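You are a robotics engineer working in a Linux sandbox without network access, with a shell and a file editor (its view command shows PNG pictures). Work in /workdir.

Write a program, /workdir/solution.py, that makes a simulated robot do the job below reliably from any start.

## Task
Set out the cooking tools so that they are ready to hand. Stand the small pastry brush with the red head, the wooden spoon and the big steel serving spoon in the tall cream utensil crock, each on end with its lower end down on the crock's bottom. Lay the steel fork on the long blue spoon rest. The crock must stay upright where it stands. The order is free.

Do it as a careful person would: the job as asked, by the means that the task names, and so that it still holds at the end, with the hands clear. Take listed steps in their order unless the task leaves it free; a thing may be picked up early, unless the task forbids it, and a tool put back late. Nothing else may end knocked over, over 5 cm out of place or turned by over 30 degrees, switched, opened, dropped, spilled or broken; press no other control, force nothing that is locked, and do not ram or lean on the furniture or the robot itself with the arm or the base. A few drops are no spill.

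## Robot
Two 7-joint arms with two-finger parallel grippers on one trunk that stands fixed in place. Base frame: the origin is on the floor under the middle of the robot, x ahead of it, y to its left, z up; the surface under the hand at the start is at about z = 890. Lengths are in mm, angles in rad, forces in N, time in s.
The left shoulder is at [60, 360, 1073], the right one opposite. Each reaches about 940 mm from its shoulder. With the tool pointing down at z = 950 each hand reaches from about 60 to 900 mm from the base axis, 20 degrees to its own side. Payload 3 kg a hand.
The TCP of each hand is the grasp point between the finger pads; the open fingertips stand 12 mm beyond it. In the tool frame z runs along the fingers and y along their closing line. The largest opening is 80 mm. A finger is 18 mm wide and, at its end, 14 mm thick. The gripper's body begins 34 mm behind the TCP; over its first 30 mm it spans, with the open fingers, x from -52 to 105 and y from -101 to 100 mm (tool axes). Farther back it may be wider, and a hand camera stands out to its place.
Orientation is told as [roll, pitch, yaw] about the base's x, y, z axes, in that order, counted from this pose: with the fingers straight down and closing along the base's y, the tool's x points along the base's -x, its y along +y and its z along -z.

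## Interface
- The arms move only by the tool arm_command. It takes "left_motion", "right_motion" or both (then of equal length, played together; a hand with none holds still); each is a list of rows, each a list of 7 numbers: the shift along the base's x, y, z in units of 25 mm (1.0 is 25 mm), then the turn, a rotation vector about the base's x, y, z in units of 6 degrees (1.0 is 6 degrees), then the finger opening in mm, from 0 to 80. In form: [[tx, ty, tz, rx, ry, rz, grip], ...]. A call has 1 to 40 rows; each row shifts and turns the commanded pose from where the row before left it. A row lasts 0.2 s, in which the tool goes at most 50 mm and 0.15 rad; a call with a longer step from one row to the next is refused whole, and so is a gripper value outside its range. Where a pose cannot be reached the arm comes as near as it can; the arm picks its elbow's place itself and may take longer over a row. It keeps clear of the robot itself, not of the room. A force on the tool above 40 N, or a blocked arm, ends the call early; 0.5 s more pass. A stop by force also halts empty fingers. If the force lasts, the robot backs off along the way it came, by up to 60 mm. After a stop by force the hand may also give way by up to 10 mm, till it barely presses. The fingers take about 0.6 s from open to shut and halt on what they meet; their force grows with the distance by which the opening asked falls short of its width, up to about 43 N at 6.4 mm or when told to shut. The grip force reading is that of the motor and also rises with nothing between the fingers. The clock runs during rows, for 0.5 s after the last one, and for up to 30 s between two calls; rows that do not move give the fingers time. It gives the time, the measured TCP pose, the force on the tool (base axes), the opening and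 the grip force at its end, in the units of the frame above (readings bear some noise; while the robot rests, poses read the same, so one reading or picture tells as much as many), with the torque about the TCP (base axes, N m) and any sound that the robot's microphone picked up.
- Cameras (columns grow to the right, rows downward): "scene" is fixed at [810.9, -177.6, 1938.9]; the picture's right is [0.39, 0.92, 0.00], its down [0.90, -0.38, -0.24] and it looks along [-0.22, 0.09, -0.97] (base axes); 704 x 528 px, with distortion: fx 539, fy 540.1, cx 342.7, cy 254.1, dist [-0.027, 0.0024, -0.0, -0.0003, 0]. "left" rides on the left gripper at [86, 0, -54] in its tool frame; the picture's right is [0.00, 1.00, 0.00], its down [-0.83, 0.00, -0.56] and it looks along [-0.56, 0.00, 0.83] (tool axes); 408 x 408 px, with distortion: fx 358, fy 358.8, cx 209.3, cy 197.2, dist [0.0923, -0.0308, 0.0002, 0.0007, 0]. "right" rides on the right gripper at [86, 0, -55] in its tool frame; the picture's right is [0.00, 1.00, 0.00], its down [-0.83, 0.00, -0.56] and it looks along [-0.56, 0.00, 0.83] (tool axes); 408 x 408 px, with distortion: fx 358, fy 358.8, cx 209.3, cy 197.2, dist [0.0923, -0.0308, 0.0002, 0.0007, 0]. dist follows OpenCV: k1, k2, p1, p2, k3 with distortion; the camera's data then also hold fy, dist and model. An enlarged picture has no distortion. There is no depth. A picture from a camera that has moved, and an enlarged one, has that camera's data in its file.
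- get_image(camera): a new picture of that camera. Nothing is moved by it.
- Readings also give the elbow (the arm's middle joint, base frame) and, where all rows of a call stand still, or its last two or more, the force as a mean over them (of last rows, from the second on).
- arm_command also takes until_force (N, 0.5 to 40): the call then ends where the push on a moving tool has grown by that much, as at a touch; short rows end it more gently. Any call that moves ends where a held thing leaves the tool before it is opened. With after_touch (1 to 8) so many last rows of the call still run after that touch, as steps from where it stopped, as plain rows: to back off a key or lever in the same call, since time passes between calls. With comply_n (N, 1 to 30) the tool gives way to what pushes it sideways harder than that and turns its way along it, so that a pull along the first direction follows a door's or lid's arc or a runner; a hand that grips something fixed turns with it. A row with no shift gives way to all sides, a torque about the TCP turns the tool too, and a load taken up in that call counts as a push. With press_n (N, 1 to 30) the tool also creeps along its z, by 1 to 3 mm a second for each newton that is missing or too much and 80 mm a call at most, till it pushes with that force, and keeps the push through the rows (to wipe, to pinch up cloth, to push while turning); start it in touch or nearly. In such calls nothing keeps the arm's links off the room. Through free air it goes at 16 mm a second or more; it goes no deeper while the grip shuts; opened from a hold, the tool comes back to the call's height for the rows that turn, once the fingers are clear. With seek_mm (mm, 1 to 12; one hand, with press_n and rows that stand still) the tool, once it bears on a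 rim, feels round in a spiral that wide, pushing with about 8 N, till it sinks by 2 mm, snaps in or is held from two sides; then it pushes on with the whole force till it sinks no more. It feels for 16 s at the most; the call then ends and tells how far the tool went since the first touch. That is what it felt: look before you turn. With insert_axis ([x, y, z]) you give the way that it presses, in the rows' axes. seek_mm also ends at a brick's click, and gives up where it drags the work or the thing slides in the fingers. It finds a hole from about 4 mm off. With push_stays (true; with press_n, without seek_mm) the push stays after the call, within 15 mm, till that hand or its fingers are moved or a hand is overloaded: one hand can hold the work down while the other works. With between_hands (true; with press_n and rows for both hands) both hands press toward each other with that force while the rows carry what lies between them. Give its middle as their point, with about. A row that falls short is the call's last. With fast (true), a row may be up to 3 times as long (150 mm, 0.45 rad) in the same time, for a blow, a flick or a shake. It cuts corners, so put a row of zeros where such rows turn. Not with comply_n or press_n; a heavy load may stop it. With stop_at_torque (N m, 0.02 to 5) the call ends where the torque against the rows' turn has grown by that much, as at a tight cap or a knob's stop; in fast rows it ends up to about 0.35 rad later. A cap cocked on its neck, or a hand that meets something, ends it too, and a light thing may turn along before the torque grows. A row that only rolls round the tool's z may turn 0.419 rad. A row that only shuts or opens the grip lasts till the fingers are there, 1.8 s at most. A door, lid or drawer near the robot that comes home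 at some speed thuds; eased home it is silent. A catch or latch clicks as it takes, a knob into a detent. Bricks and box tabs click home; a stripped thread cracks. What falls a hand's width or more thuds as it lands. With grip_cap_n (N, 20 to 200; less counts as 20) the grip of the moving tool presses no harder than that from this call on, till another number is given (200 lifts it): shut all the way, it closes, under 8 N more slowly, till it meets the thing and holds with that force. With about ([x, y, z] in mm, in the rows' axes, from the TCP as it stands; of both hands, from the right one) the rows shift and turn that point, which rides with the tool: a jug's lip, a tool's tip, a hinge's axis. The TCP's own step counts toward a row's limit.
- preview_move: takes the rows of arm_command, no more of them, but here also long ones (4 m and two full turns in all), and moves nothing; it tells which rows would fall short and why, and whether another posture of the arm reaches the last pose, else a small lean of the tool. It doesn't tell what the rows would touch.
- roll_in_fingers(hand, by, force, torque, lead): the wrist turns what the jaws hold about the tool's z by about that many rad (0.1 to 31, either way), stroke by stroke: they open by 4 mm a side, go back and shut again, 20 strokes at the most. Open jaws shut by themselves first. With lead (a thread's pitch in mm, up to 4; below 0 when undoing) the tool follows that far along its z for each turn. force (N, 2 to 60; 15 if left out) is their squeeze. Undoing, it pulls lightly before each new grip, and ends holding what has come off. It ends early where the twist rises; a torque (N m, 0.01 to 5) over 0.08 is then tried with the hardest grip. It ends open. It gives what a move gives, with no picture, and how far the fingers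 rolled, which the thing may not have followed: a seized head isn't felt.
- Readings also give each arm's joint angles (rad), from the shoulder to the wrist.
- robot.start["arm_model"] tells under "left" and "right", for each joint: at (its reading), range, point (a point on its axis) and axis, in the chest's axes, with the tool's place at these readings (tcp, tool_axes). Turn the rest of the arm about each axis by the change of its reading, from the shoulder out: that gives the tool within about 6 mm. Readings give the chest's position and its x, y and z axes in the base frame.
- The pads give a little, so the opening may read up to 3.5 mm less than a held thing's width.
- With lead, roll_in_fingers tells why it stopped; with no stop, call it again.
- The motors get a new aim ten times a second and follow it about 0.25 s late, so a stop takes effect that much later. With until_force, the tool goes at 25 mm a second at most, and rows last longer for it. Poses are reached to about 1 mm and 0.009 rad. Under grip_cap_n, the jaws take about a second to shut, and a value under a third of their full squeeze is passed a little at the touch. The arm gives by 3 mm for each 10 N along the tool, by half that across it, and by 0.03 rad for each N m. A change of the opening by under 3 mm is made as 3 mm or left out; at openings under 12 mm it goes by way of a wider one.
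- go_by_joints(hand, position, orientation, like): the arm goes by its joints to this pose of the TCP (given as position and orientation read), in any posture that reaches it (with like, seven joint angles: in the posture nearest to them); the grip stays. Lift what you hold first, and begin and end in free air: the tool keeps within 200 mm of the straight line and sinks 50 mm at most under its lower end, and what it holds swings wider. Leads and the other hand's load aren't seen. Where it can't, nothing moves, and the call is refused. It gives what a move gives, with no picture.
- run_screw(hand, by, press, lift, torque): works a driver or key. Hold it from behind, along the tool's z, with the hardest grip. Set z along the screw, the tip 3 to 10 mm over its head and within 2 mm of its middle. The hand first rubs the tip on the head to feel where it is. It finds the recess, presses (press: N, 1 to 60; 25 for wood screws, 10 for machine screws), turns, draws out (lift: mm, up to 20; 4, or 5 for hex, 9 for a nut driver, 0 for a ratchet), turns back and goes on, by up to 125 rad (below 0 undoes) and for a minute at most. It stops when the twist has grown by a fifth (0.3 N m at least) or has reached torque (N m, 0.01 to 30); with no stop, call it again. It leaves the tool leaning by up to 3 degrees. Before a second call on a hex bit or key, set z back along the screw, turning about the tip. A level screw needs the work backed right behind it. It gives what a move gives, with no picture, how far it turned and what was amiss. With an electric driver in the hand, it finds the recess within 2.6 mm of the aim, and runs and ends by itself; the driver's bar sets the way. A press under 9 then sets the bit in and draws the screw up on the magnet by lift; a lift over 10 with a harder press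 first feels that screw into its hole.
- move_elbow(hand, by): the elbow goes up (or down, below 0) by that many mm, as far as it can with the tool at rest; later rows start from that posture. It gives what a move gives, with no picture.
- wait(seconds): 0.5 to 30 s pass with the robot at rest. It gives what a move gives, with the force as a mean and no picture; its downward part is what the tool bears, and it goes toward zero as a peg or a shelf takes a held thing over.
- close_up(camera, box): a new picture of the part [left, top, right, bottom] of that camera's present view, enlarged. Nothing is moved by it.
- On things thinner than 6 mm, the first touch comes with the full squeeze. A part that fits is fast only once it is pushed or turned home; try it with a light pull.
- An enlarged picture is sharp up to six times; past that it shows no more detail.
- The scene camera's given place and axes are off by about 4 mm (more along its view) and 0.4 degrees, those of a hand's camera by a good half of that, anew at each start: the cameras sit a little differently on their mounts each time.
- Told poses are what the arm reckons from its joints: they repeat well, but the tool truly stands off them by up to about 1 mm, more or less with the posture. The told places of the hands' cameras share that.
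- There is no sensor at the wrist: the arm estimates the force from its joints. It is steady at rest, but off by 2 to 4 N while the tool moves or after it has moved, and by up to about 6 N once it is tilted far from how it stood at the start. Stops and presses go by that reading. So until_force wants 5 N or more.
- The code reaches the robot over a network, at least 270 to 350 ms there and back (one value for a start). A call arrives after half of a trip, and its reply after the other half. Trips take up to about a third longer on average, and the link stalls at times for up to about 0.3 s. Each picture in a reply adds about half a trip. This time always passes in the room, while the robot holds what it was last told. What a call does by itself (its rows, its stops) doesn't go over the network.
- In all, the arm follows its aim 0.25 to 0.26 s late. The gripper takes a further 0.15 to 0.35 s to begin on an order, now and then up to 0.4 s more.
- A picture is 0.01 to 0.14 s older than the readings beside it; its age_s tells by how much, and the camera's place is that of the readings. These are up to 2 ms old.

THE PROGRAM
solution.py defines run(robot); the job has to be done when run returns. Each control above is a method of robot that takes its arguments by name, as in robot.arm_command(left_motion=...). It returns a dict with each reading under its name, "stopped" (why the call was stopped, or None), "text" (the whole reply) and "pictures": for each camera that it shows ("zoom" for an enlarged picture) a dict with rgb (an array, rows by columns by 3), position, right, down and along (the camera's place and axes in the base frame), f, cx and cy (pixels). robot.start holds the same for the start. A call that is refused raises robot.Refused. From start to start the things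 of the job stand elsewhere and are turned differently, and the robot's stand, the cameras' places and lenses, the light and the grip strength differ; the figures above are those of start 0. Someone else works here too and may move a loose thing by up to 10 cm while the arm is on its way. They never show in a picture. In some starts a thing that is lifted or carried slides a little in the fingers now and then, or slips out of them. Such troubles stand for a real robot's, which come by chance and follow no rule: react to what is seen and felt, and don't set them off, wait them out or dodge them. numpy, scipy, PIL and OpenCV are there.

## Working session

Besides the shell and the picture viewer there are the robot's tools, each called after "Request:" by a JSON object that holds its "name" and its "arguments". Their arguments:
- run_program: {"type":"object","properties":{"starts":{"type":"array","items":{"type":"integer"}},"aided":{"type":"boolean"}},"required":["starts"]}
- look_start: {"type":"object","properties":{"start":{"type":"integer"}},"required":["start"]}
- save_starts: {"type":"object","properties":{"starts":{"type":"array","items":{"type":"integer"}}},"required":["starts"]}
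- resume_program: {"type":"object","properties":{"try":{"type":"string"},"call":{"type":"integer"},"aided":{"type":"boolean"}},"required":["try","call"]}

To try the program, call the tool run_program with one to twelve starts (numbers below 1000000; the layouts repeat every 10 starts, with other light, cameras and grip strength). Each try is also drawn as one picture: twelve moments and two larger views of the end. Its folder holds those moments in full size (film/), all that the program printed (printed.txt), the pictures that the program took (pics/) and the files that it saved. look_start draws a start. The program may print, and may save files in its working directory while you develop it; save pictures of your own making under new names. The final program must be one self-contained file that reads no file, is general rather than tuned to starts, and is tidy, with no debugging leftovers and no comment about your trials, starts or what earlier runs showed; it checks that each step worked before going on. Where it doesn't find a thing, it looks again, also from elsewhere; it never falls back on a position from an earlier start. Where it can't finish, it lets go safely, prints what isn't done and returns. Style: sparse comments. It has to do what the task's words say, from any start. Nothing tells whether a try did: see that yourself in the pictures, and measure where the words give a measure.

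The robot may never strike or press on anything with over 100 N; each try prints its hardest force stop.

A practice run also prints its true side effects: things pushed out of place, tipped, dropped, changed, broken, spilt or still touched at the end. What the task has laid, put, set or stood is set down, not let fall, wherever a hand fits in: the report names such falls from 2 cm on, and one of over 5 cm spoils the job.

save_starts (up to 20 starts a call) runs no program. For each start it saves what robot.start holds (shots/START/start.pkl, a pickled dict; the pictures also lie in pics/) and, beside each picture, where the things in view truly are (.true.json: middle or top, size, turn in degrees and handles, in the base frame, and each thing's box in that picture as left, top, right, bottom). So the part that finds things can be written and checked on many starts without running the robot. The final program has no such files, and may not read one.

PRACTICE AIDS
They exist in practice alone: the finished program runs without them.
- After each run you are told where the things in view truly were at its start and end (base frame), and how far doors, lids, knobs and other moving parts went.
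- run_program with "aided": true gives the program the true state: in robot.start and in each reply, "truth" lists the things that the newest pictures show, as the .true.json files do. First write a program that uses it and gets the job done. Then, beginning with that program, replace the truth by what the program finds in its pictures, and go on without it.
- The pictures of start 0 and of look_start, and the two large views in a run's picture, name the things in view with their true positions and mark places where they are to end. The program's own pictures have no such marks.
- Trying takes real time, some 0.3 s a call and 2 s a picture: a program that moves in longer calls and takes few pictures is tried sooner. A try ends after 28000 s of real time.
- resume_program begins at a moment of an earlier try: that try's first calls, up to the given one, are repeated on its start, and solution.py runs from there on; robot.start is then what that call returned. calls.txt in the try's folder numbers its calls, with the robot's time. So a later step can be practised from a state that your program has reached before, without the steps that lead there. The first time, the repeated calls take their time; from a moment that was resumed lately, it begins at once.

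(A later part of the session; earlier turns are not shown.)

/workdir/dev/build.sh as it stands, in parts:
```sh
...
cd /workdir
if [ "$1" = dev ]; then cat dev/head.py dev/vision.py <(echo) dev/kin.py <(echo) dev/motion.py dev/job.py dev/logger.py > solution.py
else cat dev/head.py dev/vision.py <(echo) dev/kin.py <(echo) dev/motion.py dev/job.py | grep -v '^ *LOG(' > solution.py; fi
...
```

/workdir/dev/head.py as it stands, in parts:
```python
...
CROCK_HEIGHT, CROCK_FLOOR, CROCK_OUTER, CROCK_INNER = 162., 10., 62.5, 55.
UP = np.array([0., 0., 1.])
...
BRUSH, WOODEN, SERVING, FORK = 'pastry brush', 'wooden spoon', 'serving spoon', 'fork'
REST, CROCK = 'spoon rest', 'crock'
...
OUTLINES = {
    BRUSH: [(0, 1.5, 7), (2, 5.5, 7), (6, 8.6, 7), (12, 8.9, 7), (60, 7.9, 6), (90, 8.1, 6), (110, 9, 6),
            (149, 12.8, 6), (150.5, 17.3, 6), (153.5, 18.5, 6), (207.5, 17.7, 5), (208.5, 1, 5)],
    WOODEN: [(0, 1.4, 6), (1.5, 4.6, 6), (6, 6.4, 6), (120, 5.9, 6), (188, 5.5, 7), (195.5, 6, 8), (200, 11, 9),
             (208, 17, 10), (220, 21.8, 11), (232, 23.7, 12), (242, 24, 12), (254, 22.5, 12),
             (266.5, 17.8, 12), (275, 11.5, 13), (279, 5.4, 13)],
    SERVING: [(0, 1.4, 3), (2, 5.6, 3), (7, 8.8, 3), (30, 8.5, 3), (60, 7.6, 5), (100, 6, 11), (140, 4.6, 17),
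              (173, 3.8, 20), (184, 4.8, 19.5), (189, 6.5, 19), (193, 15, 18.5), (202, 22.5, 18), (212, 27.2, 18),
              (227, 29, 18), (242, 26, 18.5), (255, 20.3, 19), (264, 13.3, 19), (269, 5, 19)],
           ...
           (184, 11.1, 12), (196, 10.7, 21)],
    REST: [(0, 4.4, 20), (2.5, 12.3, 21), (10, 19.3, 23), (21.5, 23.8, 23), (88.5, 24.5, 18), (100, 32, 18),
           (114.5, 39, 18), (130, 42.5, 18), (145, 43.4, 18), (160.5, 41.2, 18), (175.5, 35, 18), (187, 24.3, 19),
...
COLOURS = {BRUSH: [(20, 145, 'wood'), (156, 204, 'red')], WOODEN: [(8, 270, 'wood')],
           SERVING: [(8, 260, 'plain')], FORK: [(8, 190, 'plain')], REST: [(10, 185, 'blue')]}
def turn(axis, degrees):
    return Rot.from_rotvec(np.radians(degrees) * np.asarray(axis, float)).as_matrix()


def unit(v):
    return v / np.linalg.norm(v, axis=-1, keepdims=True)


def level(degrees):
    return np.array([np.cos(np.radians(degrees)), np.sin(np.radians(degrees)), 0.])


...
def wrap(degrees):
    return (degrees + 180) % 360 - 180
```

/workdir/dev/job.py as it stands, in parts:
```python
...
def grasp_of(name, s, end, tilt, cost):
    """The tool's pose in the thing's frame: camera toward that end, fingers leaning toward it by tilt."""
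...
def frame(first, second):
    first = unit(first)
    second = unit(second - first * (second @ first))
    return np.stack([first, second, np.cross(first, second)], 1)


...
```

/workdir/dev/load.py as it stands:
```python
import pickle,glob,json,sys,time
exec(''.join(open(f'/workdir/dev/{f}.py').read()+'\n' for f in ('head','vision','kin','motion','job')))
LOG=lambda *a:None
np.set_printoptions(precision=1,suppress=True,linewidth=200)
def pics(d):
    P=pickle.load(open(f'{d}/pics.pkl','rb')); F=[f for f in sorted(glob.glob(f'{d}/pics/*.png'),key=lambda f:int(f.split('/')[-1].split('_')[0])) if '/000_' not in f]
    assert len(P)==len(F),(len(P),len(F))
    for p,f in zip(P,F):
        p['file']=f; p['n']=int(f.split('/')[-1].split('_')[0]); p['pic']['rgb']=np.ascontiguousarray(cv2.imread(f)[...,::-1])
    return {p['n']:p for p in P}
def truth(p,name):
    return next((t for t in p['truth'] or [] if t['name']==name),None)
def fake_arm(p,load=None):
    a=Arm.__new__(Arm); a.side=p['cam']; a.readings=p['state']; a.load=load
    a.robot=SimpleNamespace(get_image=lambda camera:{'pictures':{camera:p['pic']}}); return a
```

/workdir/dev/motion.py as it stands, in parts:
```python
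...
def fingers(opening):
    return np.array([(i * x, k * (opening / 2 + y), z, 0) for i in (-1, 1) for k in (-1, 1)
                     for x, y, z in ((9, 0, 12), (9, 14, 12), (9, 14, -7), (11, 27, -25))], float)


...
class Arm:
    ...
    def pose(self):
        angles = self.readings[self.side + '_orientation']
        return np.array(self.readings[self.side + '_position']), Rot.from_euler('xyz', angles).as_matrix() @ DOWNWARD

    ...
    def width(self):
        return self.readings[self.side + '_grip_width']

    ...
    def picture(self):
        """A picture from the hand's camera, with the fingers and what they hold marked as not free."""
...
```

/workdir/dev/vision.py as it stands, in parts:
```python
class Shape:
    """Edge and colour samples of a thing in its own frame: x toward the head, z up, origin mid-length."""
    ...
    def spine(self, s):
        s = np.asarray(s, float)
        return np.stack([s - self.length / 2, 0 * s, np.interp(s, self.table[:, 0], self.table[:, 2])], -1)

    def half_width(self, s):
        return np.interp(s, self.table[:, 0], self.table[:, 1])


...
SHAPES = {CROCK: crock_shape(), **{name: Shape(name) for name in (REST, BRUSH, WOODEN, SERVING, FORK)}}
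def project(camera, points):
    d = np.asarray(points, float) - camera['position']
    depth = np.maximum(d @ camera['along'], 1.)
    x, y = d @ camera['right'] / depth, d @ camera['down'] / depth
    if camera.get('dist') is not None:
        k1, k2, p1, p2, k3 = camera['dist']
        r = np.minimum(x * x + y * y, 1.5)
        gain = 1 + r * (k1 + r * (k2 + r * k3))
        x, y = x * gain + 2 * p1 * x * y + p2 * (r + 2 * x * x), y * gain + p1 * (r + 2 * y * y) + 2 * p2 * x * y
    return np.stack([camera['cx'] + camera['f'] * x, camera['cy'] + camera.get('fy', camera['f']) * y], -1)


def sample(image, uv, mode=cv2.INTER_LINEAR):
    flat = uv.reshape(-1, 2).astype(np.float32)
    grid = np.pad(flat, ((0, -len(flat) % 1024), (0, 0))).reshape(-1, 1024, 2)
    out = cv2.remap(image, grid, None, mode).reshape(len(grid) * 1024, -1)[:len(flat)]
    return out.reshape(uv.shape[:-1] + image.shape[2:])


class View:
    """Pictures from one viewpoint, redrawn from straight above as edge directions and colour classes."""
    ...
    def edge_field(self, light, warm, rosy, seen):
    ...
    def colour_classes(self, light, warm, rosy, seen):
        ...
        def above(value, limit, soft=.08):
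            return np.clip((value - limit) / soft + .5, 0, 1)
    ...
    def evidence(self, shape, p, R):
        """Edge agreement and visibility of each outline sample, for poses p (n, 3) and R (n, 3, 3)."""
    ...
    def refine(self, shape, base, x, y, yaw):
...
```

```bash
cd /workdir && cat > dev/t9.py <<'E'
exec(open('dev/load.py').read())
D=pickle.load(open('/tmp/held.pkl','rb'))
REF={BRUSH:((0,0,5),(-38.6,0,4.2)),WOODEN:((0,0,7.4),(-55.5,0,5.5)),SERVING:((0,0,10.9),(-37.7,0,10.4)),FORK:((0,0,9.9),(-26.9,0,6))}
def true_pose(x):
    g=grasp_of(x['name'],*x['g'],0); c0,h0=map(np.array,REF[x['name']]); c,h=g.p+g.R@x['c'],g.p+g.R@x['h']
    # fit pivot about the grasp point and an axial slide
    best=None
    for th in np.arange(-30,30,.25):
        R=turn([0,1,0],th); a=[g.point+R@(v-g.point) for v in (c0,h0)]; r=np.array([c-a[0],h-a[1]])@R
        e=(r[:,2]**2).sum()
        if best is None or e<best[0]: best=(e,th,r[:,0].mean())
    return g,best[1],best[2]
def strength(rgb):
    log=np.log(rgb.astype(np.float32)+12); light=log.mean(2); ch=[light,1.5*(log[...,0]-log[...,2]),1.5*(log[...,0]-log[...,1])]
    g=np.sqrt(sum(cv2.Sobel(cv2.GaussianBlur(c,(0,0),.6,sigmaY=4),-1,1,0)**2 for c in ch))
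    return g
if __name__=='__main__':
  for name in (BRUSH,WOODEN,SERVING):
    sh=SHAPES[name]; prof=[]
    for x in D:
        if x['name']!=name or x['i']>3: continue
        g,th,ds=true_pose(x); a=fake_arm(x['p']); tp,R=a.pose(); pic=x['p']['pic']
        s=np.arange(0,sh.length,1.); w=np.arange(-22,22.01,.1)
        pts=sh.spine(s)[:,None]+w[None,:,None]*[0,1,0]+[ds,0,0]; pts=(pts-g.point)@turn([0,1,0],th).T+g.point
        uv=project(pic,tp+((pts-g.p)@g.R)@R.T); S=sample(strength(pic['rgb']),uv); ok=(uv[:,220,1]>3)&(uv[:,220,1]<300)&(np.abs(s-g.s)<120)
        hw=sh.half_width(s); sc=[sum(np.sqrt(S[i,np.clip(np.round(220+10*(c+t*(s[i]-s[ok].mean())/50+k*hw[i])),0,440).astype(int)]) for i in np.flatnonzero(ok) for k in(-1,1)) for c,t in CT] if (CT:=list(product(np.arange(-2.5,2.6,.2),np.arange(-1,1.1,.2)))) else 0
        c,t=CT[int(np.argmax(sc))]; out=np.full((len(s),200),np.nan)
        for i in np.flatnonzero(ok):
            m=220+int(round(10*(c+t*(s[i]-s[ok].mean())/50))); j=np.arange(200); out[i]=np.sqrt(S[i,np.clip(m+j,0,440)])+np.sqrt(S[i,np.clip(m-j,0,440)])
        prof.append(out)
    import warnings; warnings.simplefilter('ignore')
    M=np.nanmean(prof,0); n=(~np.isnan(np.array(prof)[:,:,0])).sum(0)
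    print(name,[(i,int(np.nanargmax(M[i]))/10,round(float(sh.half_width(i)),1)) for i in range(0,len(M),8) if n[i]>3])
    cv2.imwrite(f'/tmp/prof_{name[:4]}.png',cv2.resize(np.nan_to_num(M/np.nanmax(M)*255).astype(np.uint8),(400,560)))
  cv2.imwrite('/tmp/sheet.png',np.hstack([cv2.imread(f'/tmp/prof_{n[:4]}.png') for n in (BRUSH,WOODEN,SERVING)]))
E
python3 dev/t9.py
```

```text
pastry brush [(32, 8.4, 8.5), (40, 8.2, 8.3), (48, 8.2, 8.2), (56, 8.1, 8.0), (64, 8.0, 7.9), (72, 8.0, 8.0), (80, 8.0, 8.0), (88, 8.0, 8.1), (96, 8.3, 8.4), (104, 8.8, 8.7), (112, 9.3, 9.2), (120, 9.9, 10.0), (128, 10.7, 10.8), (136, 11.6, 11.5), (144, 12.4, 12.3), (152, 18.3, 17.9), (160, 18.4, 18.4), (168, 12.3, 18.3), (176, 15.3, 18.2)]
wooden spoon [(96, 6.0, 6.0), (104, 6.0, 6.0), (112, 5.9, 5.9), (120, 5.9, 5.9), (128, 5.8, 5.9), (136, 5.7, 5.8), (144, 5.7, 5.8), (152, 5.5, 5.7), (160, 5.5, 5.7), (168, 5.5, 5.6), (176, 5.7, 5.6)]
serving spoon [(80, 6.8, 6.8), (88, 6.5, 6.5), (96, 6.1, 6.2), (104, 5.8, 5.9), (112, 5.6, 5.6), (120, 5.2, 5.3), (128, 4.9, 5.0), (136, 4.7, 4.7), (144, 4.4, 4.5), (152, 4.1, 4.3), (160, 4.0, 4.1)]
```

View /tmp/sheet.png

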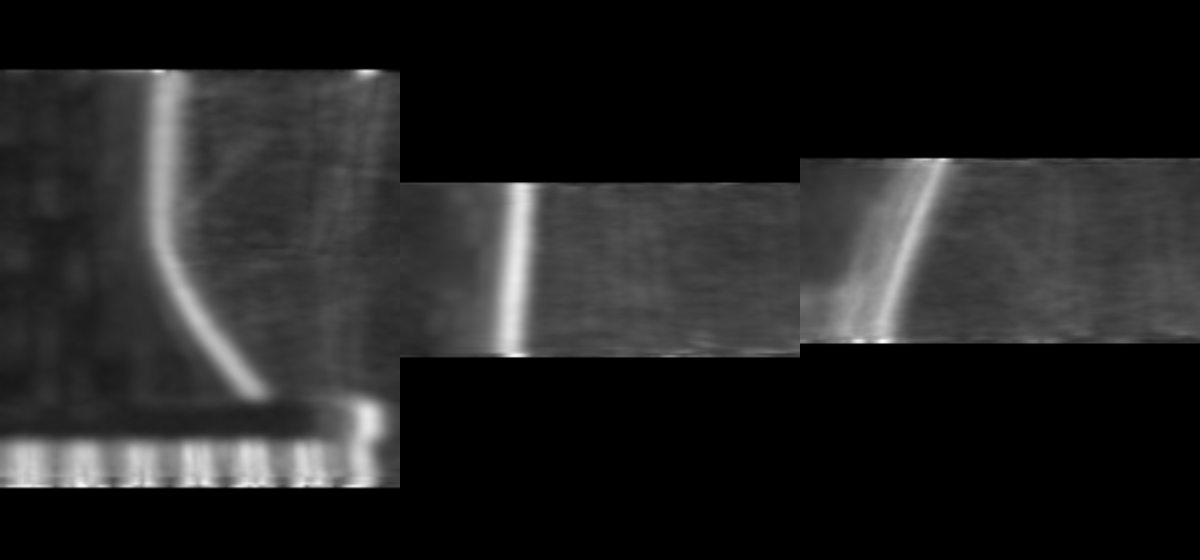

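```bash
cd /workdir && python3 - <<'E'
s=open('dev/head.py').read()
s=s.replace("(120, 5.9, 6), (188, 5.5, 7)","(120, 5.9, 6), (160, 5.5, 6.5), (188, 5.5, 7)").replace("(100, 6, 11), (140, 4.6, 17)","(100, 5.95, 11), (140, 4.5, 17)").replace("(173, 3.8, 20)","(160, 3.95, 19), (173, 3.8, 20)")
open('dev/head.py','w').write(s)
E
cat > dev/t10.py <<'E'
exec(open('dev/t9.py').read().split("if __name__")[0])
def estimate(pic,tp,R,g,K=.6,out=3,pw=.5):
    sh=SHAPES[g.name]; S=strength(pic['rgb'])**pw; S/=np.percentile(S[:300,140:280],90)
    rows=np.arange(4,300,4.); s=g.s+np.sign(g.end-g.s)*np.arange(0,190,3.); s=s[(s>0)&(s<sh.length)]
    cand=np.array(list(product(np.arange(-24,25,1.),np.arange(-12,13,3.),(-3,0,3))))
    side=sh.spine(s)[None]+np.array([-1,1])[:,None,None]*sh.half_width(s)[None,:,None]*[0,1,0]-g.point
    pts=(side[None]+cand[:,None,None,1:2]*[1,0,0]+cand[:,None,None,2:3]*UP)@turn([0,1,0],cand[:,:1]).transpose(0,2,1)[:,None]+g.point
    uv=project(pic,tp+((pts-g.p)@g.R)@R.T); v=uv[...,1].mean(1); w=np.abs(uv[:,1,:,0]-uv[:,0,:,0])/2
    half=np.array([np.interp(-rows,-a,b) for a,b in zip(v,w)])
    def score(half,lines):
        mid=lines[:,:1]+lines[:,1:]*(rows-150)/150; tot=0
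        for k in(-1,1):
            for o,gain in((0,1),(out,-K)):
                u=mid[:,None]+k*(half[None]+o); tot=tot+gain*sample(S,np.stack([u,np.broadcast_to(rows,u.shape)],-1)).mean(-1)
        return tot/2
    prior=(cand[:,0]/40)**2*.1+(cand[:,1]/6)**2*.01+(cand[:,2]/3)**2*.01
    lines=np.array(list(product(pic['cx']+np.arange(-14,14.1,1),np.arange(-8,8.1,1))))
    coarse=np.flatnonzero((cand[:,1]==0)&(cand[:,2]==0)&(cand[:,0]%3==0))
    sc=score(half[coarse],lines)-prior[coarse]; line=lines[sc.max(1).argmax()]
    lines=line+np.array(list(product((-1,-.5,0,.5,1),(-1,-.5,0,.5,1))))
    sc=(score(half,lines)-prior).max(0); i=sc.argmax(); return cand[i],sc[i]
if __name__=='__main__':
  t0=time.time()
  for name in (BRUSH,WOODEN,SERVING,FORK):
    o={}
    for x in D:
        if x['name']!=name or x['i']>(4 if name!=FORK else 3): continue
        g,th,ds=true_pose(x); a=fake_arm(x['p']); e,sc=estimate(x['p']['pic'],*a.pose(),g)
        o.setdefault((x['d'][-1],x['g']),[]).append(f'{th:3.0f}/{e[0]:3.0f}({e[1]-ds:3.0f},{sc:.1f})')
    print(name)
    for k,v in o.items(): print(' ',k[0],k[1][1],*v)
  print(time.time()-t0)
E
python3 dev/t10.py
```

```text
pastry brush
  1 208   0/ -5(  6,1.2)   0/ -3(  0,1.3)   5/  2(  3,1.1)
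  2 0   0/  4( -3,1.0)  -0/  1( -6,1.0)  -0/  0( -6,0.9)  -2/ -1( -5,1.0)  -2/  0( -5,1.0)
  3 208  -0/ -7(  6,1.6)   0/ -6(  6,1.7)   0/ -6(  6,1.4)  -0/ -7(  3,1.0)  -0/ -6(  6,1.1)
  4 0   0/  3(  1,0.9)   0/  1( -2,0.9)   0/ -2( -5,0.7)  -0/  4( -1,1.0)   0/  1( -2,0.9)
  5 0   0/  1(  0,0.9)   0/  0( -0,0.9)  -2/ -2( -3,0.7)  -5/ -4( -2,0.9)  -5/ -7( -2,0.9)
  6 0   0/  0(  0,0.8)  -0/  0(  0,0.8)   0/  1(  3,0.9)  -3/ -2(  1,0.9)  -2/ -5( -0,0.8)
  7 0   0/  2( -3,0.8)  -0/  1( -3,0.9)   0/  2(  1,0.8)   0/ -1( -3,1.0)   0/  0( -3,0.9)
  8 0   0/  3( -1,0.9)   0/  1( -4,0.9)   0/ -2( -4,0.8)   0/  1( -3,0.9)   0/  0( -3,0.9)
  9 208  -0/  0( -1,1.4)   0/  1( -4,1.5)   0/  0( -0,1.4)   0/ -2( -0,1.0)   0/  0( -0,1.1)
wooden spoon
  2 0  -0/ -1( -6,1.4)   0/  1( -3,1.3)   0/  0( -3,1.0)   0/  1(  1,0.9)  -0/  4( -5,0.8)
  3 0   0/  3(  6,1.5)   0/  2(  6,1.5)   0/  2(  9,1.3)   1/  4(  7,1.3)   1/  3(  7,1.1)
  4 0  -0/  2( -1,1.3)  -0/ -1(  2,1.4)  -2/ -2( -1,1.0)  -2/  0( -0,1.0)  -2/ -2( -0,0.8)
  5 0   0/  0(  2,1.5)   0/ -1(  1,1.5)   0/  0(  4,1.1)  -0/  0(  1,1.1)  -0/  2(  1,0.9)
  6 0  -0/  0( -2,1.6)  -0/ -1( -2,1.6)  -0/  0(  1,1.4)   0/  2(  1,1.2)   0/  7(  1,0.8)
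  7 0   0/  0( -6,1.3)   0/  1( -4,1.5)   0/  0( -3,0.9)   1/  0( -6,0.9)   0/ -1( -3,0.8)
  8 0   0/ -1( -2,1.4)   0/  1( -2,1.4)   0/  3( -2,1.3)   0/  2( -2,1.1)  -0/  1( -1,0.8)
  9 0  -0/ -1( -0,1.4)   0/ -1( -1,1.4)  -3/ -5(  1,0.9)  -4/ -1(  0,1.2)  -3/ -4(  4,1.2)
serving spoon
  2 0  -0/-14(  1,1.1)  -0/-12( -2,1.1)  -1/  0( -3,0.9)   1/  6( -0,1.0)   2/  5( -1,0.7)
  3 0  -0/  5(  7,1.2)  -0/  5(  7,1.1)   0/  4(  7,0.9)  -0/  8( 10,1.0)   0/  6(  4,0.9)
  4 0  -0/-10(  0,1.2)  -0/ -4( -3,1.2)  -0/  8(  1,0.8)  -0/ 10(  2,0.9)  -0/  8(  2,0.8)
  5 0   0/ -1(  1,1.2)   0/ -9( -5,1.1)  -1/  7( -2,0.8)  -2/  9( -2,1.0)  -2/  4( -2,0.8)
  6 0  -0/  5( -5,1.2)  -1/ -6( -2,1.0)   0/-10(  2,0.8)   0/  5(  8,1.1)   0/  1(  7,0.7)
  7 0   0/ 10(-12,1.2)  -0/ -1( -5,0.9)   0/ -6( -3,0.8)  -0/  8( -6,1.2)   0/  5( -3,0.9)
  8 0   0/  3( -1,1.2)  -1/  3( -1,1.2)  -0/-10( -4,0.7)  -0/  7(  1,0.9)  -0/  5(  3,0.8)
  9 0   0/  5( -4,1.4)   0/  7( -4,1.3)   4/  8( -7,0.8)   4/ 15(-10,1.0)   4/ 12( -8,1.0)
fork
  1 0  -1/  3(  7,1.1) -30/ -3( 26,0.7)  -1/ -1(  5,0.9)   0/  0( -2,0.7)
  2 196   1/  2( -5,0.6)   1/  1(  1,0.5)   1/  2( -2,0.6)  -0/  3( -2,0.7)
  3 196   1/  0( -2,0.5)   1/  4( -2,0.5)   2/  3( -2,0.5)   0/  5( -2,0.6)
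  4 0   0/  3(  8,1.3)  -0/  4(  2,0.9)   2/  7(  1,1.0)   1/  7(  4,1.4)
  5 196   2/  3( -1,0.6)   4/  2( -1,0.6)   5/ 11( -6,0.7)   9/  9( -3,0.9)
  6 0  -0/  4(  5,1.3)  -1/  8(  2,1.0)   3/ 11(  2,0.9)   4/ 11(  0,1.6)
  7 0   0/  6( -0,0.9)   0/ -5( -3,0.8)   0/  6( -0,0.9)   2/  7( -0,1.3)
  8 0  -0/ -4(  4,1.0)  -0/  0(  2,0.9)  -1/  2(  2,0.9)   0/  5(  2,1.1)
  9 196   1/ 10( -5,0.6)   1/  3( -5,0.6)  -0/  6( -4,0.8)  -1/ -3( -1,0.8)
17.940910577774048
```

```bash
cd /workdir && cat > dev/t11.py <<'E'
exec(open('dev/load.py').read())
import re
V=[]
for d in sorted(glob.glob('runs/007_start?')):
    P=pics(d); t=open(d+'/log.txt').read(); g=[grasp_of(FORK,int(m[1]),int(m[2]),int(m[3]),0) for m in re.finditer(r'## plan fork \w+ (\d+) (\d+) (-?\d+)',t)][-1]
    calls=[int(m[1]) for m in re.finditer(r'(\d+) get_image \w+\n(?:      .*\n)*## sight spoon rest',t)]; calls.append(min(p['call'] for p in P.values() if p['call']>calls[-1]))
    calls.append(min(p['call'] for p in P.values() if p['call']>calls[-1]))
    for i,c in enumerate(calls):
        p=next(p for p in P.values() if p['call']==c); T=truth(p,REST)
        if not T: continue
        pic=fake_arm(p,g.load if i in(1,2) else None).picture(); c=np.array([*T['centre'][:2],890.])
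        V.append((d[-1],i,pic,c,T['yaw'],T['tilt']))
pickle.dump(V,open('/tmp/rest.pkl','wb'))
E
python3 dev/t11.py; cat > dev/t12.py <<'E'
exec(open('dev/load.py').read())
V=[(s,i,View([pic],c-150,c+150,905),c,yaw,tilt) for s,i,pic,c,yaw,tilt in pickle.load(open('/tmp/rest.pkl','rb'))]
def report(sh):
    o={}; F=[]
    for s,i,v,c,yaw,tilt in V:
        f=v.refine(sh,890,*c[:2],yaw); e=(f.p-c)@turn(UP,yaw); F.append(f); o.setdefault(s,[]).append(f'{e[0]:4.1f} {e[1]:4.1f} {wrap(f.yaw-yaw):4.1f} {f.fit:.2f}|')
    for k,v in o.items(): print(k,*v)
    return F
F=report(SHAPES[REST])
tab=np.array(OUTLINES[REST],float)
def total(tab,poses):
    OUTLINES[REST]=tab; sh=Shape(REST); r=0
    for (s,i,v,c,yaw,tilt),(p,y) in zip(V,poses):
        if tilt==0: a,_=v.evidence(sh,p[None],turn(UP,y)[None]); r+=a.mean()
    return r
for it in range(3):
    poses=[(.5*(f.p+x[3]),f.yaw) if it==0 else (f.p,f.yaw) for f,x in zip(F,V)]
    for rep in range(2):
      for j in range(len(tab)):
        cands=[]
        for dz,dw in product((-3,-1.5,0,1.5,3),(-.8,0,.8)):
            t=tab.copy(); t[j,2]+=dz; t[j,1]+=dw; cands.append(t)
        if j in(0,len(tab)-1): continue
        tab=max(cands,key=lambda t:total(t,poses)-.002*(np.diff(t[:,2])**2).sum()); tab[0,2]=tab[1,2]; tab[-1,2]=tab[-2,2]
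    OUTLINES[REST]=tab; sh=Shape(REST); F=[v.refine(sh,890,*c[:2],yaw) for s,i,v,c,yaw,tilt in V]
print(np.round(tab,1).tolist()); report(sh)
E
python3 dev/t12.py
```

```text
1  5.4 -0.7  0.6 0.82| -3.0 -1.0  0.6 0.83|  1.4  2.0 -0.6 0.86| -4.0 -1.0  0.0 0.80|
2  4.0 -0.4  3.2 0.67|  2.0 -0.6  1.7 0.86|  2.0  4.0 -2.1 0.86|  5.6  1.4  0.8 0.79|
3  7.4 -4.8  1.9 0.66|  7.6  5.1  1.6 0.76|  9.0  4.9  2.2 0.73|  8.0  5.1  0.4 0.75|
4  4.0  0.6  0.0 0.84|  1.4 -0.7  2.6 0.90|  3.0  0.4  0.8 0.80|  3.6 -0.0  0.4 0.89|
5  2.0 -2.0  1.6 0.86|  2.0 -0.1 -0.8 0.91|  2.0  2.8 -3.8 0.95|  3.6 -1.9  0.4 0.91|
6  3.0  2.0  0.6 0.84|  4.6  0.0  3.0 0.82|  3.0  1.4  0.6 0.88|  5.0  0.4  0.8 0.87|
7  1.0  0.7  0.0 0.73| -2.4  5.1 -1.5 0.77|  3.0  3.4  1.5 0.64| -2.0  2.4  0.6 0.88|
8  4.6  4.0 -3.8 0.56|  0.0  3.0 -1.5 0.71|  3.0  1.0  2.1 0.70| -1.0  0.6  0.4 0.79|
9 -3.0 -3.0  2.2 0.76|  5.0 -0.5  3.0 0.87|  4.0  3.7 -2.0 0.95|  6.0  0.4  1.1 0.91|
[[0.0, 4.4, 18.0], [2.5, 11.5, 18.0], [10.0, 19.3, 17.0], [21.5, 23.0, 18.5], [88.5, 23.7, 18.0], [100.0, 31.2, 16.5], [114.5, 38.2, 16.5], [130.0, 42.5, 15.0], [145.0, 44.2, 15.0], [160.5, 42.0, 15.0], [175.5, 35.8, 18.0], [187.0, 25.9, 19.0], [196.0, 9.3, 19.0]]
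1  4.4 -0.0  0.2 0.86| -4.0 -0.4 -0.5 0.82| -0.0  2.0 -0.8 0.95| -4.0  0.0 -0.3 0.80|
2  2.0  1.0  2.6 0.61|  1.0  0.1  0.9 0.88| -0.4  3.0 -0.9 0.91|  1.0  1.0 -0.2 0.87|
3  6.0 -4.4  0.6 0.61|  8.0  5.1 -0.4 0.74|  6.0  5.1  0.7 0.72|  7.0  4.8  0.6 0.82|
4  2.0  1.4 -0.4 0.89|  1.0 -0.3  1.9 0.91|  1.6  0.1  0.2 0.94|  2.0  0.1  0.3 0.90|
5  1.0 -1.6  1.2 0.88|  0.4 -0.4 -0.8 0.93| -0.4  2.0 -2.1 0.94|  1.4 -1.0  0.3 0.92|
6  1.6  2.4  0.2 0.89|  2.0  1.0  2.2 0.83|  1.4  1.4  0.6 0.92|  4.0  0.4  1.1 0.88|
7 -0.0  0.9 -0.4 0.82| -3.4  5.1 -0.3 0.82|  1.0  3.6  0.4 0.90| -3.0  2.4  0.4 0.90|
8  2.0  4.4 -1.4 0.70| -0.4  2.4 -0.8 0.77|  2.6  1.4  0.3 0.91|  0.4  0.7  1.1 0.83|
9 -2.6 -1.6  1.6 0.77|  3.0  0.3  2.8 0.84|  2.0  2.4 -0.5 0.96|  4.0  1.0  1.1 0.93|
```

```bash
cd /workdir && cat > dev/t13.py <<'E'
exec(open('dev/load.py').read())
D=pickle.load(open('/tmp/held.pkl','rb')); ims=[]
for x in D:
    if x['name']==FORK and x['i']==3 and x['d'][-1] in '23789':
        pic=x['p']['pic']; a=fake_arm(x['p']); p,R=a.pose(); im=pic['rgb'].copy(); T=truth(x['p'],REST)
        for u in project(pic,p+fingers(a.width())[:,:3]@R.T): cv2.circle(im,(int(u[0]+.5),int(u[1]+.5)),1,(255,255,0),-1)
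        for u in project(pic,np.array([*T['centre'][:2],890])+SHAPES[REST].points@turn(UP,T['yaw']).T): cv2.circle(im,(int(u[0]+.5),int(u[1]+.5)),1,(0,255,0),-1)
        cv2.putText(im,x['d'][-1],(4,16),0,.5,(255,255,0),1); ims.append(im)
cv2.imwrite('/tmp/sheet.png',np.hstack(ims[:4])[...,::-1])
E
python3 dev/t13.py
```

```text
(no output)
```

View /tmp/sheet.png

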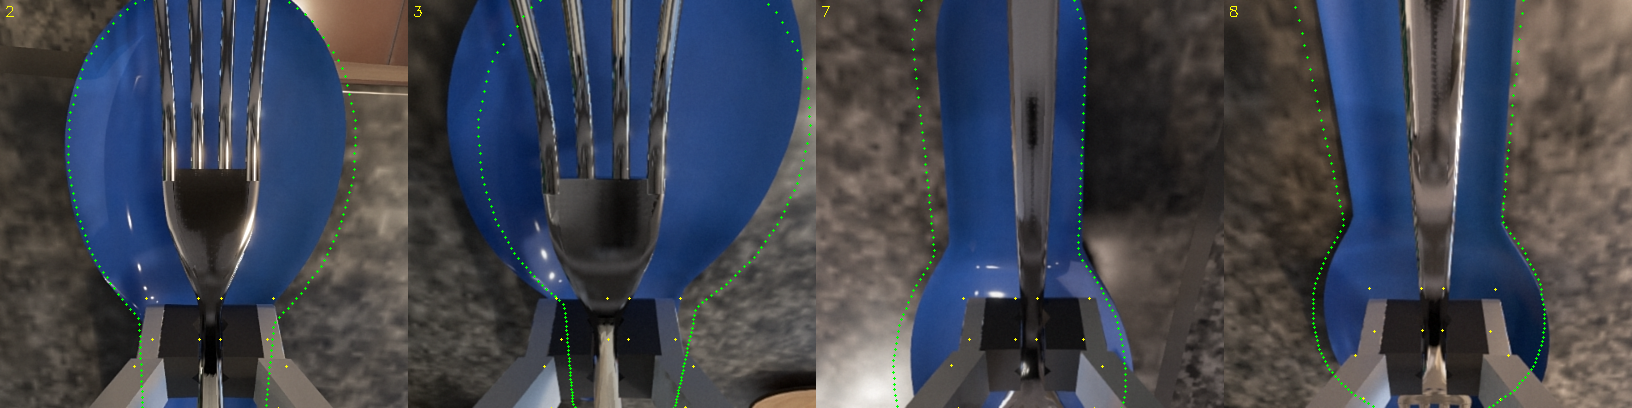

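```bash
cd /workdir && cat > dev/t14.py <<'E'
exec(open('dev/load.py').read())
def axis(pic):
    grey=np.log(cv2.GaussianBlur(pic['rgb'].astype(np.float32).mean(2),(0,0),1)+12)[320:]
    gx,gy=cv2.Sobel(grey,-1,1,0),cv2.Sobel(grey,-1,0,1); n=gx*gx+gy*gy+.15
    a,b=(gx*gx-gy*gy)/n,2*gx*gy/n; k=np.arange(1,120); C=np.arange(2*int(pic['cx'])-50,2*int(pic['cx'])+51)
    sc=[(a[:,c//2+k]*a[:,c-c//2-k]-b[:,c//2+k]*b[:,c-c//2-k]).mean() for c in C]
    return C[np.argmax(sc)]/2-pic['cx'],max(sc),np.median(sc)
for d in sorted(glob.glob('runs/007_start[2-9]')):
    o={}
    for p in pics(d).values():
        if p['cam'] in('left','right') and p['state'][p['cam']+'_grip_width']<45:
            a=axis(p['pic']); o.setdefault(p['cam'],[]).append(f"{a[0]:.0f}")
    print(d[-1],*[k[0]+': '+' '.join(v) for k,v in o.items()])
E
python3 dev/t14.py
```

```text
2 r: 1 1 1 1 1 1 1 1 1 1 1 1 l: -3 -4 -3 -3 -3 -4 -3 -3 -3 -3 -3 -3 -3
3 r: -13 -13 -13 -12 -12 l: -1 -2 -2 -1 -1 -1 -1 -1 -1 -1 -1 -1 -1 -1 -1 -1 -1 -1 -1 -1 -1
4 r: -3 -3 -3 -3 -3 -3 -3 -2 -3 -2 -2 l: -2 -2 -2 -2 -2 -2 -2 -1 -1 -1 -2 -2 -2 -1
5 r: 3 3 3 3 2 3 2 3 3 3 3 3 l: 3 3 3 3 3 3 3 3 3 3 3 3 3 3
6 r: -2 -2 -2 -2 -2 -2 -2 -2 -2 -2 -2 -2 l: 1 2 2 1 1 1 2 1 1 1 1 1 1 1
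7 r: 8 7 7 8 7 7 7 7 7 7 7 7 7 7 7 7 7 7 7 l: 14 15 15 15 15 15 15
8 r: -4 1 1 1 1 1 1 1 1 1 1 1 l: 4 4 4 4 4 4 4 4 4 4 4 4 4
9 r: 4 4 4 4 4 4 4 4 4 4 4 4 l: 2 2 2 2 2 2 2 2 2 2 2 2 2 2
```

```bash
cd /workdir
python3 - <<'E'
s=open('dev/head.py').read()
a=s.index("    REST: [(0, 4.4"); b=s.index("}\nCOLOURS")
s=s[:a]+'''    REST: [(0, 4.4, 18), (2.5, 11.5, 18), (10, 19.3, 18), (21.5, 23.2, 18.5), (88.5, 23.8, 18), (100, 31.4, 16.5),
           (114.5, 38.4, 16), (130, 42.5, 15), (145, 44, 15), (160.5, 41.9, 15.5), (175.5, 35.6, 17.5),
           (187, 25.5, 19), (196, 9.3, 19)],
'''+s[b:]
open('dev/head.py','w').write(s)
E
cat > dev/t15.py <<'E'
exec(open('dev/load.py').read())
import re
THICK={BRUSH:((0,208),(5,5)),WOODEN:((0,279),(5.6,5.6)),SERVING:((0,185,225,269),(1.5,1.5,7,2))}
class Raw(View):
    def __init__(self,pic):
        self.camera=pic; seen=pic['free']>0; self.seen=cv2.erode(seen.astype(np.float32),np.ones((5,5)),borderValue=0)
        log=np.log(cv2.GaussianBlur(pic['rgb'].astype(np.float32),(0,0),.6)+12)
        light,warm,rosy=log.mean(2),log[...,0]-log[...,2],log[...,0]-log[...,1]
        self.edges=self.edge_field(light,warm,rosy,seen); self.colours=self.colour_classes(light,warm,rosy,seen)
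def standing(view,name,end,crock,ahead,side):
    sh=SHAPES[name]; aside=np.cross(UP,ahead); foot=sh.spine(end)
    s=np.abs(end-np.linspace(.38,.99,30)*sh.length); spine=sh.spine(s)-foot; own=frame(sh.spine(abs(end-170))-foot,UP); spine=spine@own
    def score(c):
        f=crock+UP*CROCK_FLOOR+c[:,:1]*ahead+c[:,1:2]*aside
        rim=crock+UP*CROCK_HEIGHT+np.sqrt(np.maximum(54**2-c[:,2:3]**2,0))*ahead+c[:,2:3]*aside
        a=unit(rim-f); b=unit(np.cross(aside,a)); b=b*np.cos(c[:,3:])+np.cross(a,b)*np.sin(c[:,3:]); w=np.cross(a,b)
        mid=f[:,None]+spine[None,:,:1]*a[:,None]+spine[None,:,1:2]*b[:,None]
        n=unit(np.cross(a,rim-view.camera['position'])); k=(n*w).sum(1)[:,None]**2
        e=np.sqrt(k*sh.half_width(s)**2+(1-k)*np.interp(s,*THICK[name])**2)[...,None]*n[:,None]
        uv=project(view.camera,np.stack([mid-e,mid+e],1)); t=unit(np.gradient(uv,axis=2)); E=sample(view.edges,uv)
        ag=(E[...,0]*(t[...,0]**2-t[...,1]**2)+E[...,1]*2*t[...,0]*t[...,1]).mean((1,2)); col=0
        u=uv.mean(1)
        for lo,hi,colour in COLOURS[name]: m=(s>=lo)&(s<=hi); col=col+sample(view.colours[colour],u[:,m]).sum(1)/len(s)
        return ag*np.minimum(1,.3+col),mid,uv,col
    c=np.array(list(product((-45,-30,-15),side+np.arange(-24,25,4),side+np.arange(-30,31,2),np.radians(np.arange(-90,91,30)))),float)
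    c=c[np.argsort(-score(c)[0])[:12]]
    for step in ((5,2,1,.26),(2.5,1,.5,.13)):
        c=(c[:,None]+np.array(list(product((-1,0,1),repeat=4)))*step).reshape(-1,4); c=c[np.argsort(-score(c)[0])[:8]]
    sc,mid,uv,col=score(c[:1]); return c[0],sc[0],mid[0],uv[0],col[0]
ims=[]; t0=time.time()
for d in sorted(glob.glob('runs/007_start[2-9]')):
    P=pics(d); t=open(d+'/log.txt').read(); o=d[-1]; prev=None
    ends={m[1]:int(m[2]) for m in re.finditer(r'## plan (.*?) (?:left|right) \d+ (\d+)',t)}
    st=[int(re.findall(r'^(\d+) ',t[:m.start()],re.M)[-1]) for m in re.finditer('## stood',t)]
    for name,c,side in zip((BRUSH,WOODEN,SERVING),st,(0,24,-24)):
        p=[p for p in P.values() if p['call']>c+3 and p['cam'] in('left','right')][0]; T=truth(p,CROCK) or next(truth(q,CROCK) for q in P.values() if truth(q,CROCK)); crock=np.array([*T['top'][:2],890.])
        v=Raw(fake_arm(p).picture()); ahead=unit(np.array(p['pic']['along'])*[1,1,0])
        r=standing(v,name,ends[name],crock,ahead,side); neg=standing(prev[0],name,ends[name],crock,prev[1],side)[1] if prev else 0; prev=(v,ahead)
        T=truth(p,name); ax=unit(r[2][-1]-r[2][0]); e=np.array(T['centre'])-r[2][0]; e-=ax*(e@ax)
        o+=f' |{name[:4]} {r[0][:3]} {np.degrees(r[0][3]):4.0f} {r[1]:.2f} c{r[4]:.1f} neg {neg:.2f} e{np.linalg.norm(e):.0f}'
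        im=p['pic']['rgb'].copy()
        for u in r[3].reshape(-1,2): cv2.circle(im,(int(u[0]+.5),int(u[1]+.5)),1,(0,255,0),-1)
        if name==SERVING: ims.append(im[100:,100:310])
    print(o)
print(time.time()-t0); cv2.imwrite('/tmp/sheet.png',np.hstack(ims)[...,::-1])
E
python3 dev/t15.py
cat > dev/t16.py <<'E'
exec(open('dev/load.py').read())
import re
for d in sorted(glob.glob('runs/007_start?')):
    P=pics(d); t=open(d+'/log.txt').read(); o=d[-1]
    for m in re.finditer(r'(\d+) get_image \w+\n(?:      .*\n)*## near.*\n(## SETBACK)?',t):
        if m[2]: continue
        name=re.findall(r'## plan (.*?) (?:left|right)',t[:m.start()])[-1]; p=next(p for p in P.values() if p['call']==int(m[1])); T=truth(p,name); c=np.array([*T['centre'][:2],890.]); sh=SHAPES[name]
        v=View([fake_arm(p).picture()],c-180,c+180,898); r=[]
        for ds in (0,-90,-60,-40,-22,22,40,60,90):
            f=v.refine(sh,890,*(c+ds*level(T['yaw']))[:2],T['yaw']); R=turn(UP,f.yaw)[None]; a,s=v.evidence(sh,f.p[None],R)
            b=v.evidence(SimpleNamespace(points=sh.points,tangents=sh.tangents*[1,0,0]+[1e-6,0,0]),f.p[None],R)[0]; k=sh.slanted&(sh.weights==1)
            r.append((f.fit,(a-b)[0,k].sum()/max(s[0,k].sum(),4),s[0,k].sum()))
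        r=np.array(r); ok=r[1:,0]>.45
        o+=f' |{name[:4]} {r[0,0]:.2f} {r[0,1]:.2f} n{r[0,2]:.0f} vs {r[1:,0].max():.2f} {r[1:,1][ok].max(initial=-1):.2f}'
    print(o)
E
python3 dev/t16.py
```

```text
1 |fork 0.69 0.40 n14 vs 0.64 -0.01 |fork 0.67 0.39 n14 vs 0.63 0.17 |past 0.92 0.80 n8 vs 0.86 0.13
2 |fork 0.73 0.20 n14 vs 0.65 0.16 |past 0.82 0.77 n18 vs 0.64 0.13 |wood 0.93 0.50 n24 vs 0.83 0.12 |serv 0.67 0.47 n28 vs 0.60 0.10
3 |fork 0.57 0.20 n20 vs 0.53 -0.00 |past 0.93 1.01 n8 vs 0.86 0.17 |wood 0.93 0.56 n24 vs 0.76 0.00 |serv 0.74 0.29 n28 vs 0.72 0.59
4 |fork 0.74 0.51 n14 vs 0.67 0.17 |past 0.82 0.86 n18 vs 0.62 0.05 |wood 0.93 0.53 n24 vs 0.78 0.05 |serv 0.71 0.55 n28 vs 0.64 0.13
5 |fork 0.60 0.22 n14 vs 0.49 0.01 |fork 0.73 0.20 n14 vs 0.67 0.21 |past 0.86 1.10 n18 vs 0.59 -0.13 |wood 0.92 0.47 n24 vs 0.72 0.00 |serv 0.73 0.53 n28 vs 0.69 0.00
6 |fork 0.65 0.37 n14 vs 0.60 0.21 |past 0.56 0.53 n3 vs 0.71 0.12 |past 0.82 0.83 n18 vs 0.62 0.28 |wood 0.92 0.53 n24 vs 0.75 0.08 |serv 0.73 0.62 n23 vs 0.66 0.39
7 |fork 0.65 0.60 n6 vs 0.60 -0.20 |fork 0.73 0.31 n14 vs 0.65 0.07 |past 0.82 0.89 n18 vs 0.57 0.14 |wood 0.91 0.53 n24 vs 0.74 0.07 |serv 0.69 0.57 n26 vs 0.66 0.18
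8 |fork 0.77 0.43 n14 vs 0.71 0.01 |past 0.81 0.49 n18 vs 0.66 -0.09 |wood 0.92 0.52 n24 vs 0.75 0.00 |serv 0.73 0.68 n24 vs 0.66 0.11
9 |fork 0.61 0.25 n14 vs 0.56 0.05 |past 0.92 0.89 n8 vs 0.84 0.06 |wood 0.91 0.48 n24 vs 0.74 0.05 |serv 0.83 0.54 n27 vs 0.73 0.14Traceback (most recent call last):
  File "/workdir/dev/t15.py", line 36, in <module>
    p=[p for p in P.values() if p['call']>c+3 and p['cam'] in('left','right')][0]; T=truth(p,CROCK) or next(truth(q,CROCK) for q in P.values() if truth(q,CROCK)); crock=np.array([*T['top'][:2],890.])
                                                                                                       ~~~~^^^^^^^^^^^^^^^^^^^^^^^^^^^^^^^^^^^^^^^^^^^^^^^^^^^^^^
StopIteration
```

View /tmp/sheet.png

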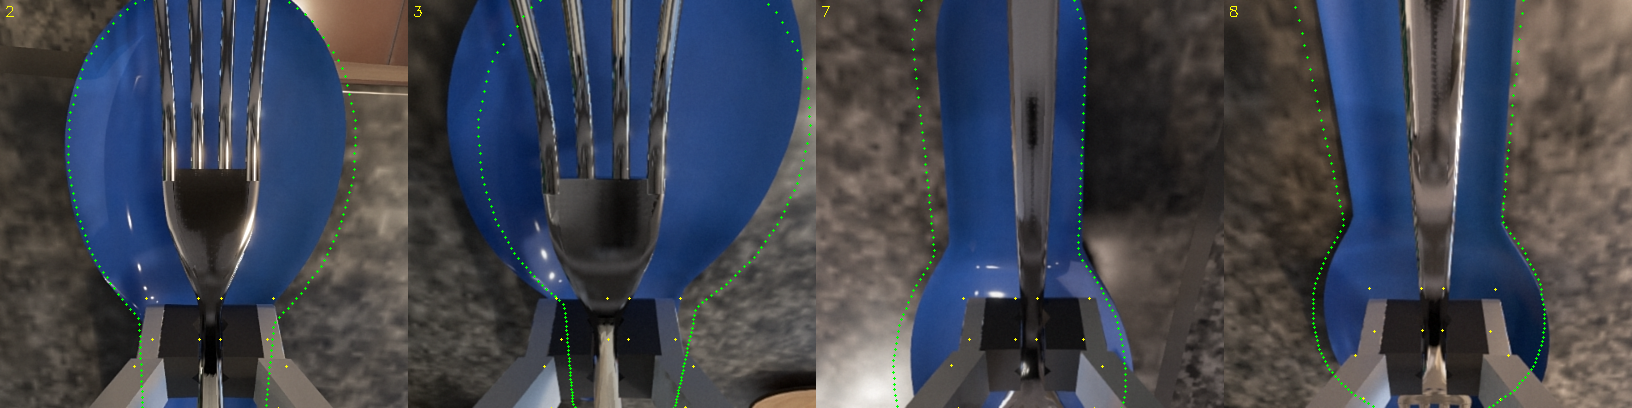

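```bash
cd /workdir && python3 - <<'E'
s=open('dev/t15.py').read()
s=s.replace("T=truth(p,CROCK) or next(truth(q,CROCK) for q in P.values() if truth(q,CROCK)); crock=np.array([*T['top'][:2],890.])","crock=np.array([*CR[int(d[-1])],890.])")
open('dev/t15.py','w').write(s)
open('dev/load.py','a').write("CR={0:(770,40),1:(884,-9),2:(877,-11),3:(807,45),4:(808,18),5:(770,90),6:(720,-10),7:(837,-53),8:(825,-43),9:(790,95)}\n")
E
python3 dev/t15.py
```

```text
2 |past [-45.  -1.   8.]   -7 0.73 c0.8 neg 0.00 e3 |wood [-42.5  23.   31.5]   75 0.82 c0.8 neg 0.19 e5 |serv [-42.5  -1.  -37.5]  -60 0.49 c0.9 neg 0.41 e4Traceback (most recent call last):
  File "/workdir/dev/t15.py", line 38, in <module>
    r=standing(v,name,ends[name],crock,ahead,side); neg=standing(prev[0],name,ends[name],crock,prev[1],side)[1] if prev else 0; prev=(v,ahead)
  File "/workdir/dev/t15.py", line 26, in standing
    c=c[np.argsort(-score(c)[0])[:12]]
                    ~~~~~^^^
  File "/workdir/dev/t15.py", line 23, in score
    for lo,hi,colour in COLOURS[name]: m=(s>=lo)&(s<=hi); col=col+sample(view.colours[colour],u[:,m]).sum(1)/len(s)
                                                                  ~~~~~~^^^^^^^^^^^^^^^^^^^^^^^^^^^^^
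  File "<string>", line 128, in sample
cv2.error: OpenCV(4.12.0) /io/opencv/modules/imgproc/src/imgwarp.cpp:1703: error: (-215:Assertion failed) !_map1.empty() in function 'remap'
```

View /tmp/sheet.png

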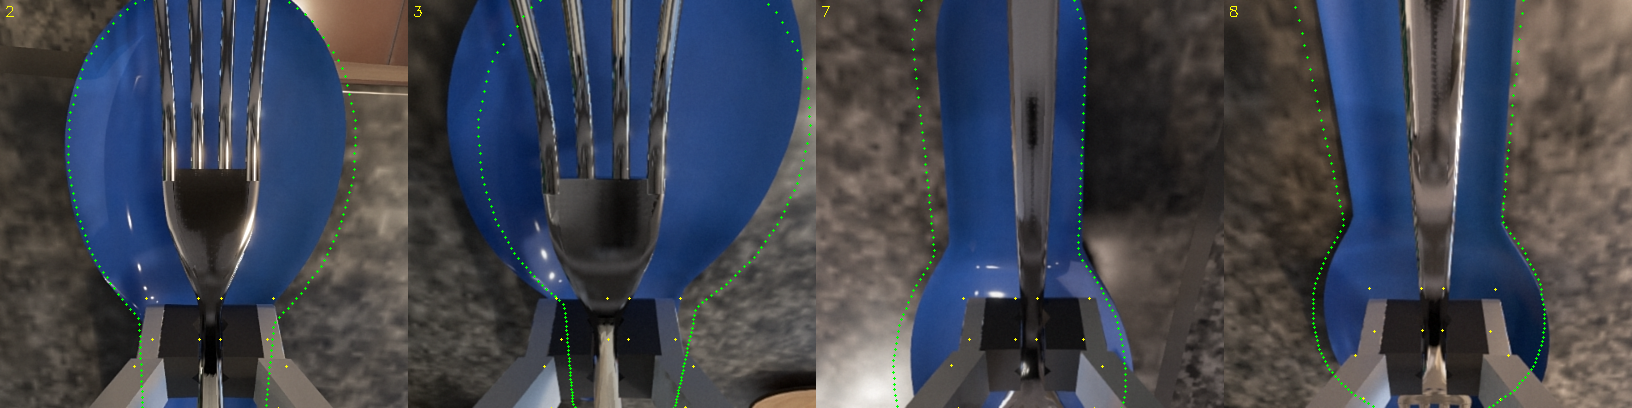

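```bash
cd /workdir && python3 - <<'E'
s=open('dev/t15.py').read()
s=s.replace("*2*t[...,0]*t[...,1]).mean((1,2)); col=0","*2*t[...,0]*t[...,1]).min(1); col=0")
s=s.replace("m=(s>=lo)&(s<=hi); col=col+sample(view.colours[colour],u[:,m]).sum(1)/len(s)","col=col+sample(view.colours[colour],u)*((s>=lo-8)&(s<=hi+8))")
s=s.replace("return ag*np.minimum(1,.3+col),mid,uv,col","return (ag*np.minimum(1,.2+col)).mean(1),mid,uv,col.mean(1)")
open('dev/t15.py','w').write(s)
E
rm /tmp/sheet.png; python3 dev/t15.py
```

```text
2 |past [-45.  -1.   8.]   -8 0.73 c0.9 neg 0.00 e3 |wood [-52.5  24.   31. ]   75 0.72 c0.9 neg 0.04 e3 |serv [-42.5   3.  -37. ]  -60 0.30 c1.0 neg 0.16 e3
3 |past [-17.5  -7.    1. ]   -7 0.77 c0.9 neg 0.00 e6 |wood [-35.   19.   23.5]    7 0.75 c1.0 neg 0.17 e6 |serv [-47.5 -13.  -30.5]  -97 0.37 c1.0 neg 0.28 e4
4 |past [-32.5   7.   -4. ]    7 0.73 c0.9 neg 0.00 e2 |wood [-37.5  22.   32.5]   53 0.81 c1.0 neg 0.04 e6 |serv [-47.5  -5.  -33. ]   15 0.53 c1.0 neg 0.11 e8
5 |past [-20.  -3. -12.]  -15 0.77 c1.0 neg 0.00 e2 |wood [-50.   13.   24.5]  -90 0.66 c1.0 neg 0.04 e3 |serv [-32.5   3.  -34.5]   23 0.43 c1.0 neg 0.14 e1
6 |past [-25.   4.   2.]  -15 0.79 c1.0 neg 0.00 e2 |wood [-52.5  14.   27.5]  -75 0.60 c1.0 neg 0.06 e4 |serv [-40.  -11.  -31.5]  -53 0.31 c1.0 neg 0.14 e2
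7 |past [-30.    4.   -3.5]  -15 0.69 c0.9 neg 0.00 e2 |wood [-35.   39.   21.5]  105 0.77 c1.0 neg 0.06 e4 |serv [-52.5   2.  -15.5]  -45 0.45 c1.0 neg 0.15 e9
8 |past [-35.  -4.   6.]   -7 0.74 c0.9 neg 0.00 e1 |wood [-45.   28.   23.5]  -90 0.70 c1.0 neg 0.05 e1 |serv [-52.5  -4.  -11. ]   15 0.48 c1.0 neg 0.19 e8
9 |past [-32.5   6.    2.5]  -22 0.72 c0.9 neg 0.00 e4 |wood [-37.5  29.    3.5]   30 0.71 c1.0 neg 0.21 e6 |serv [-52.5 -11.  -28.5]  -53 0.40 c1.0 neg 0.28 e5
5.446061372756958
```

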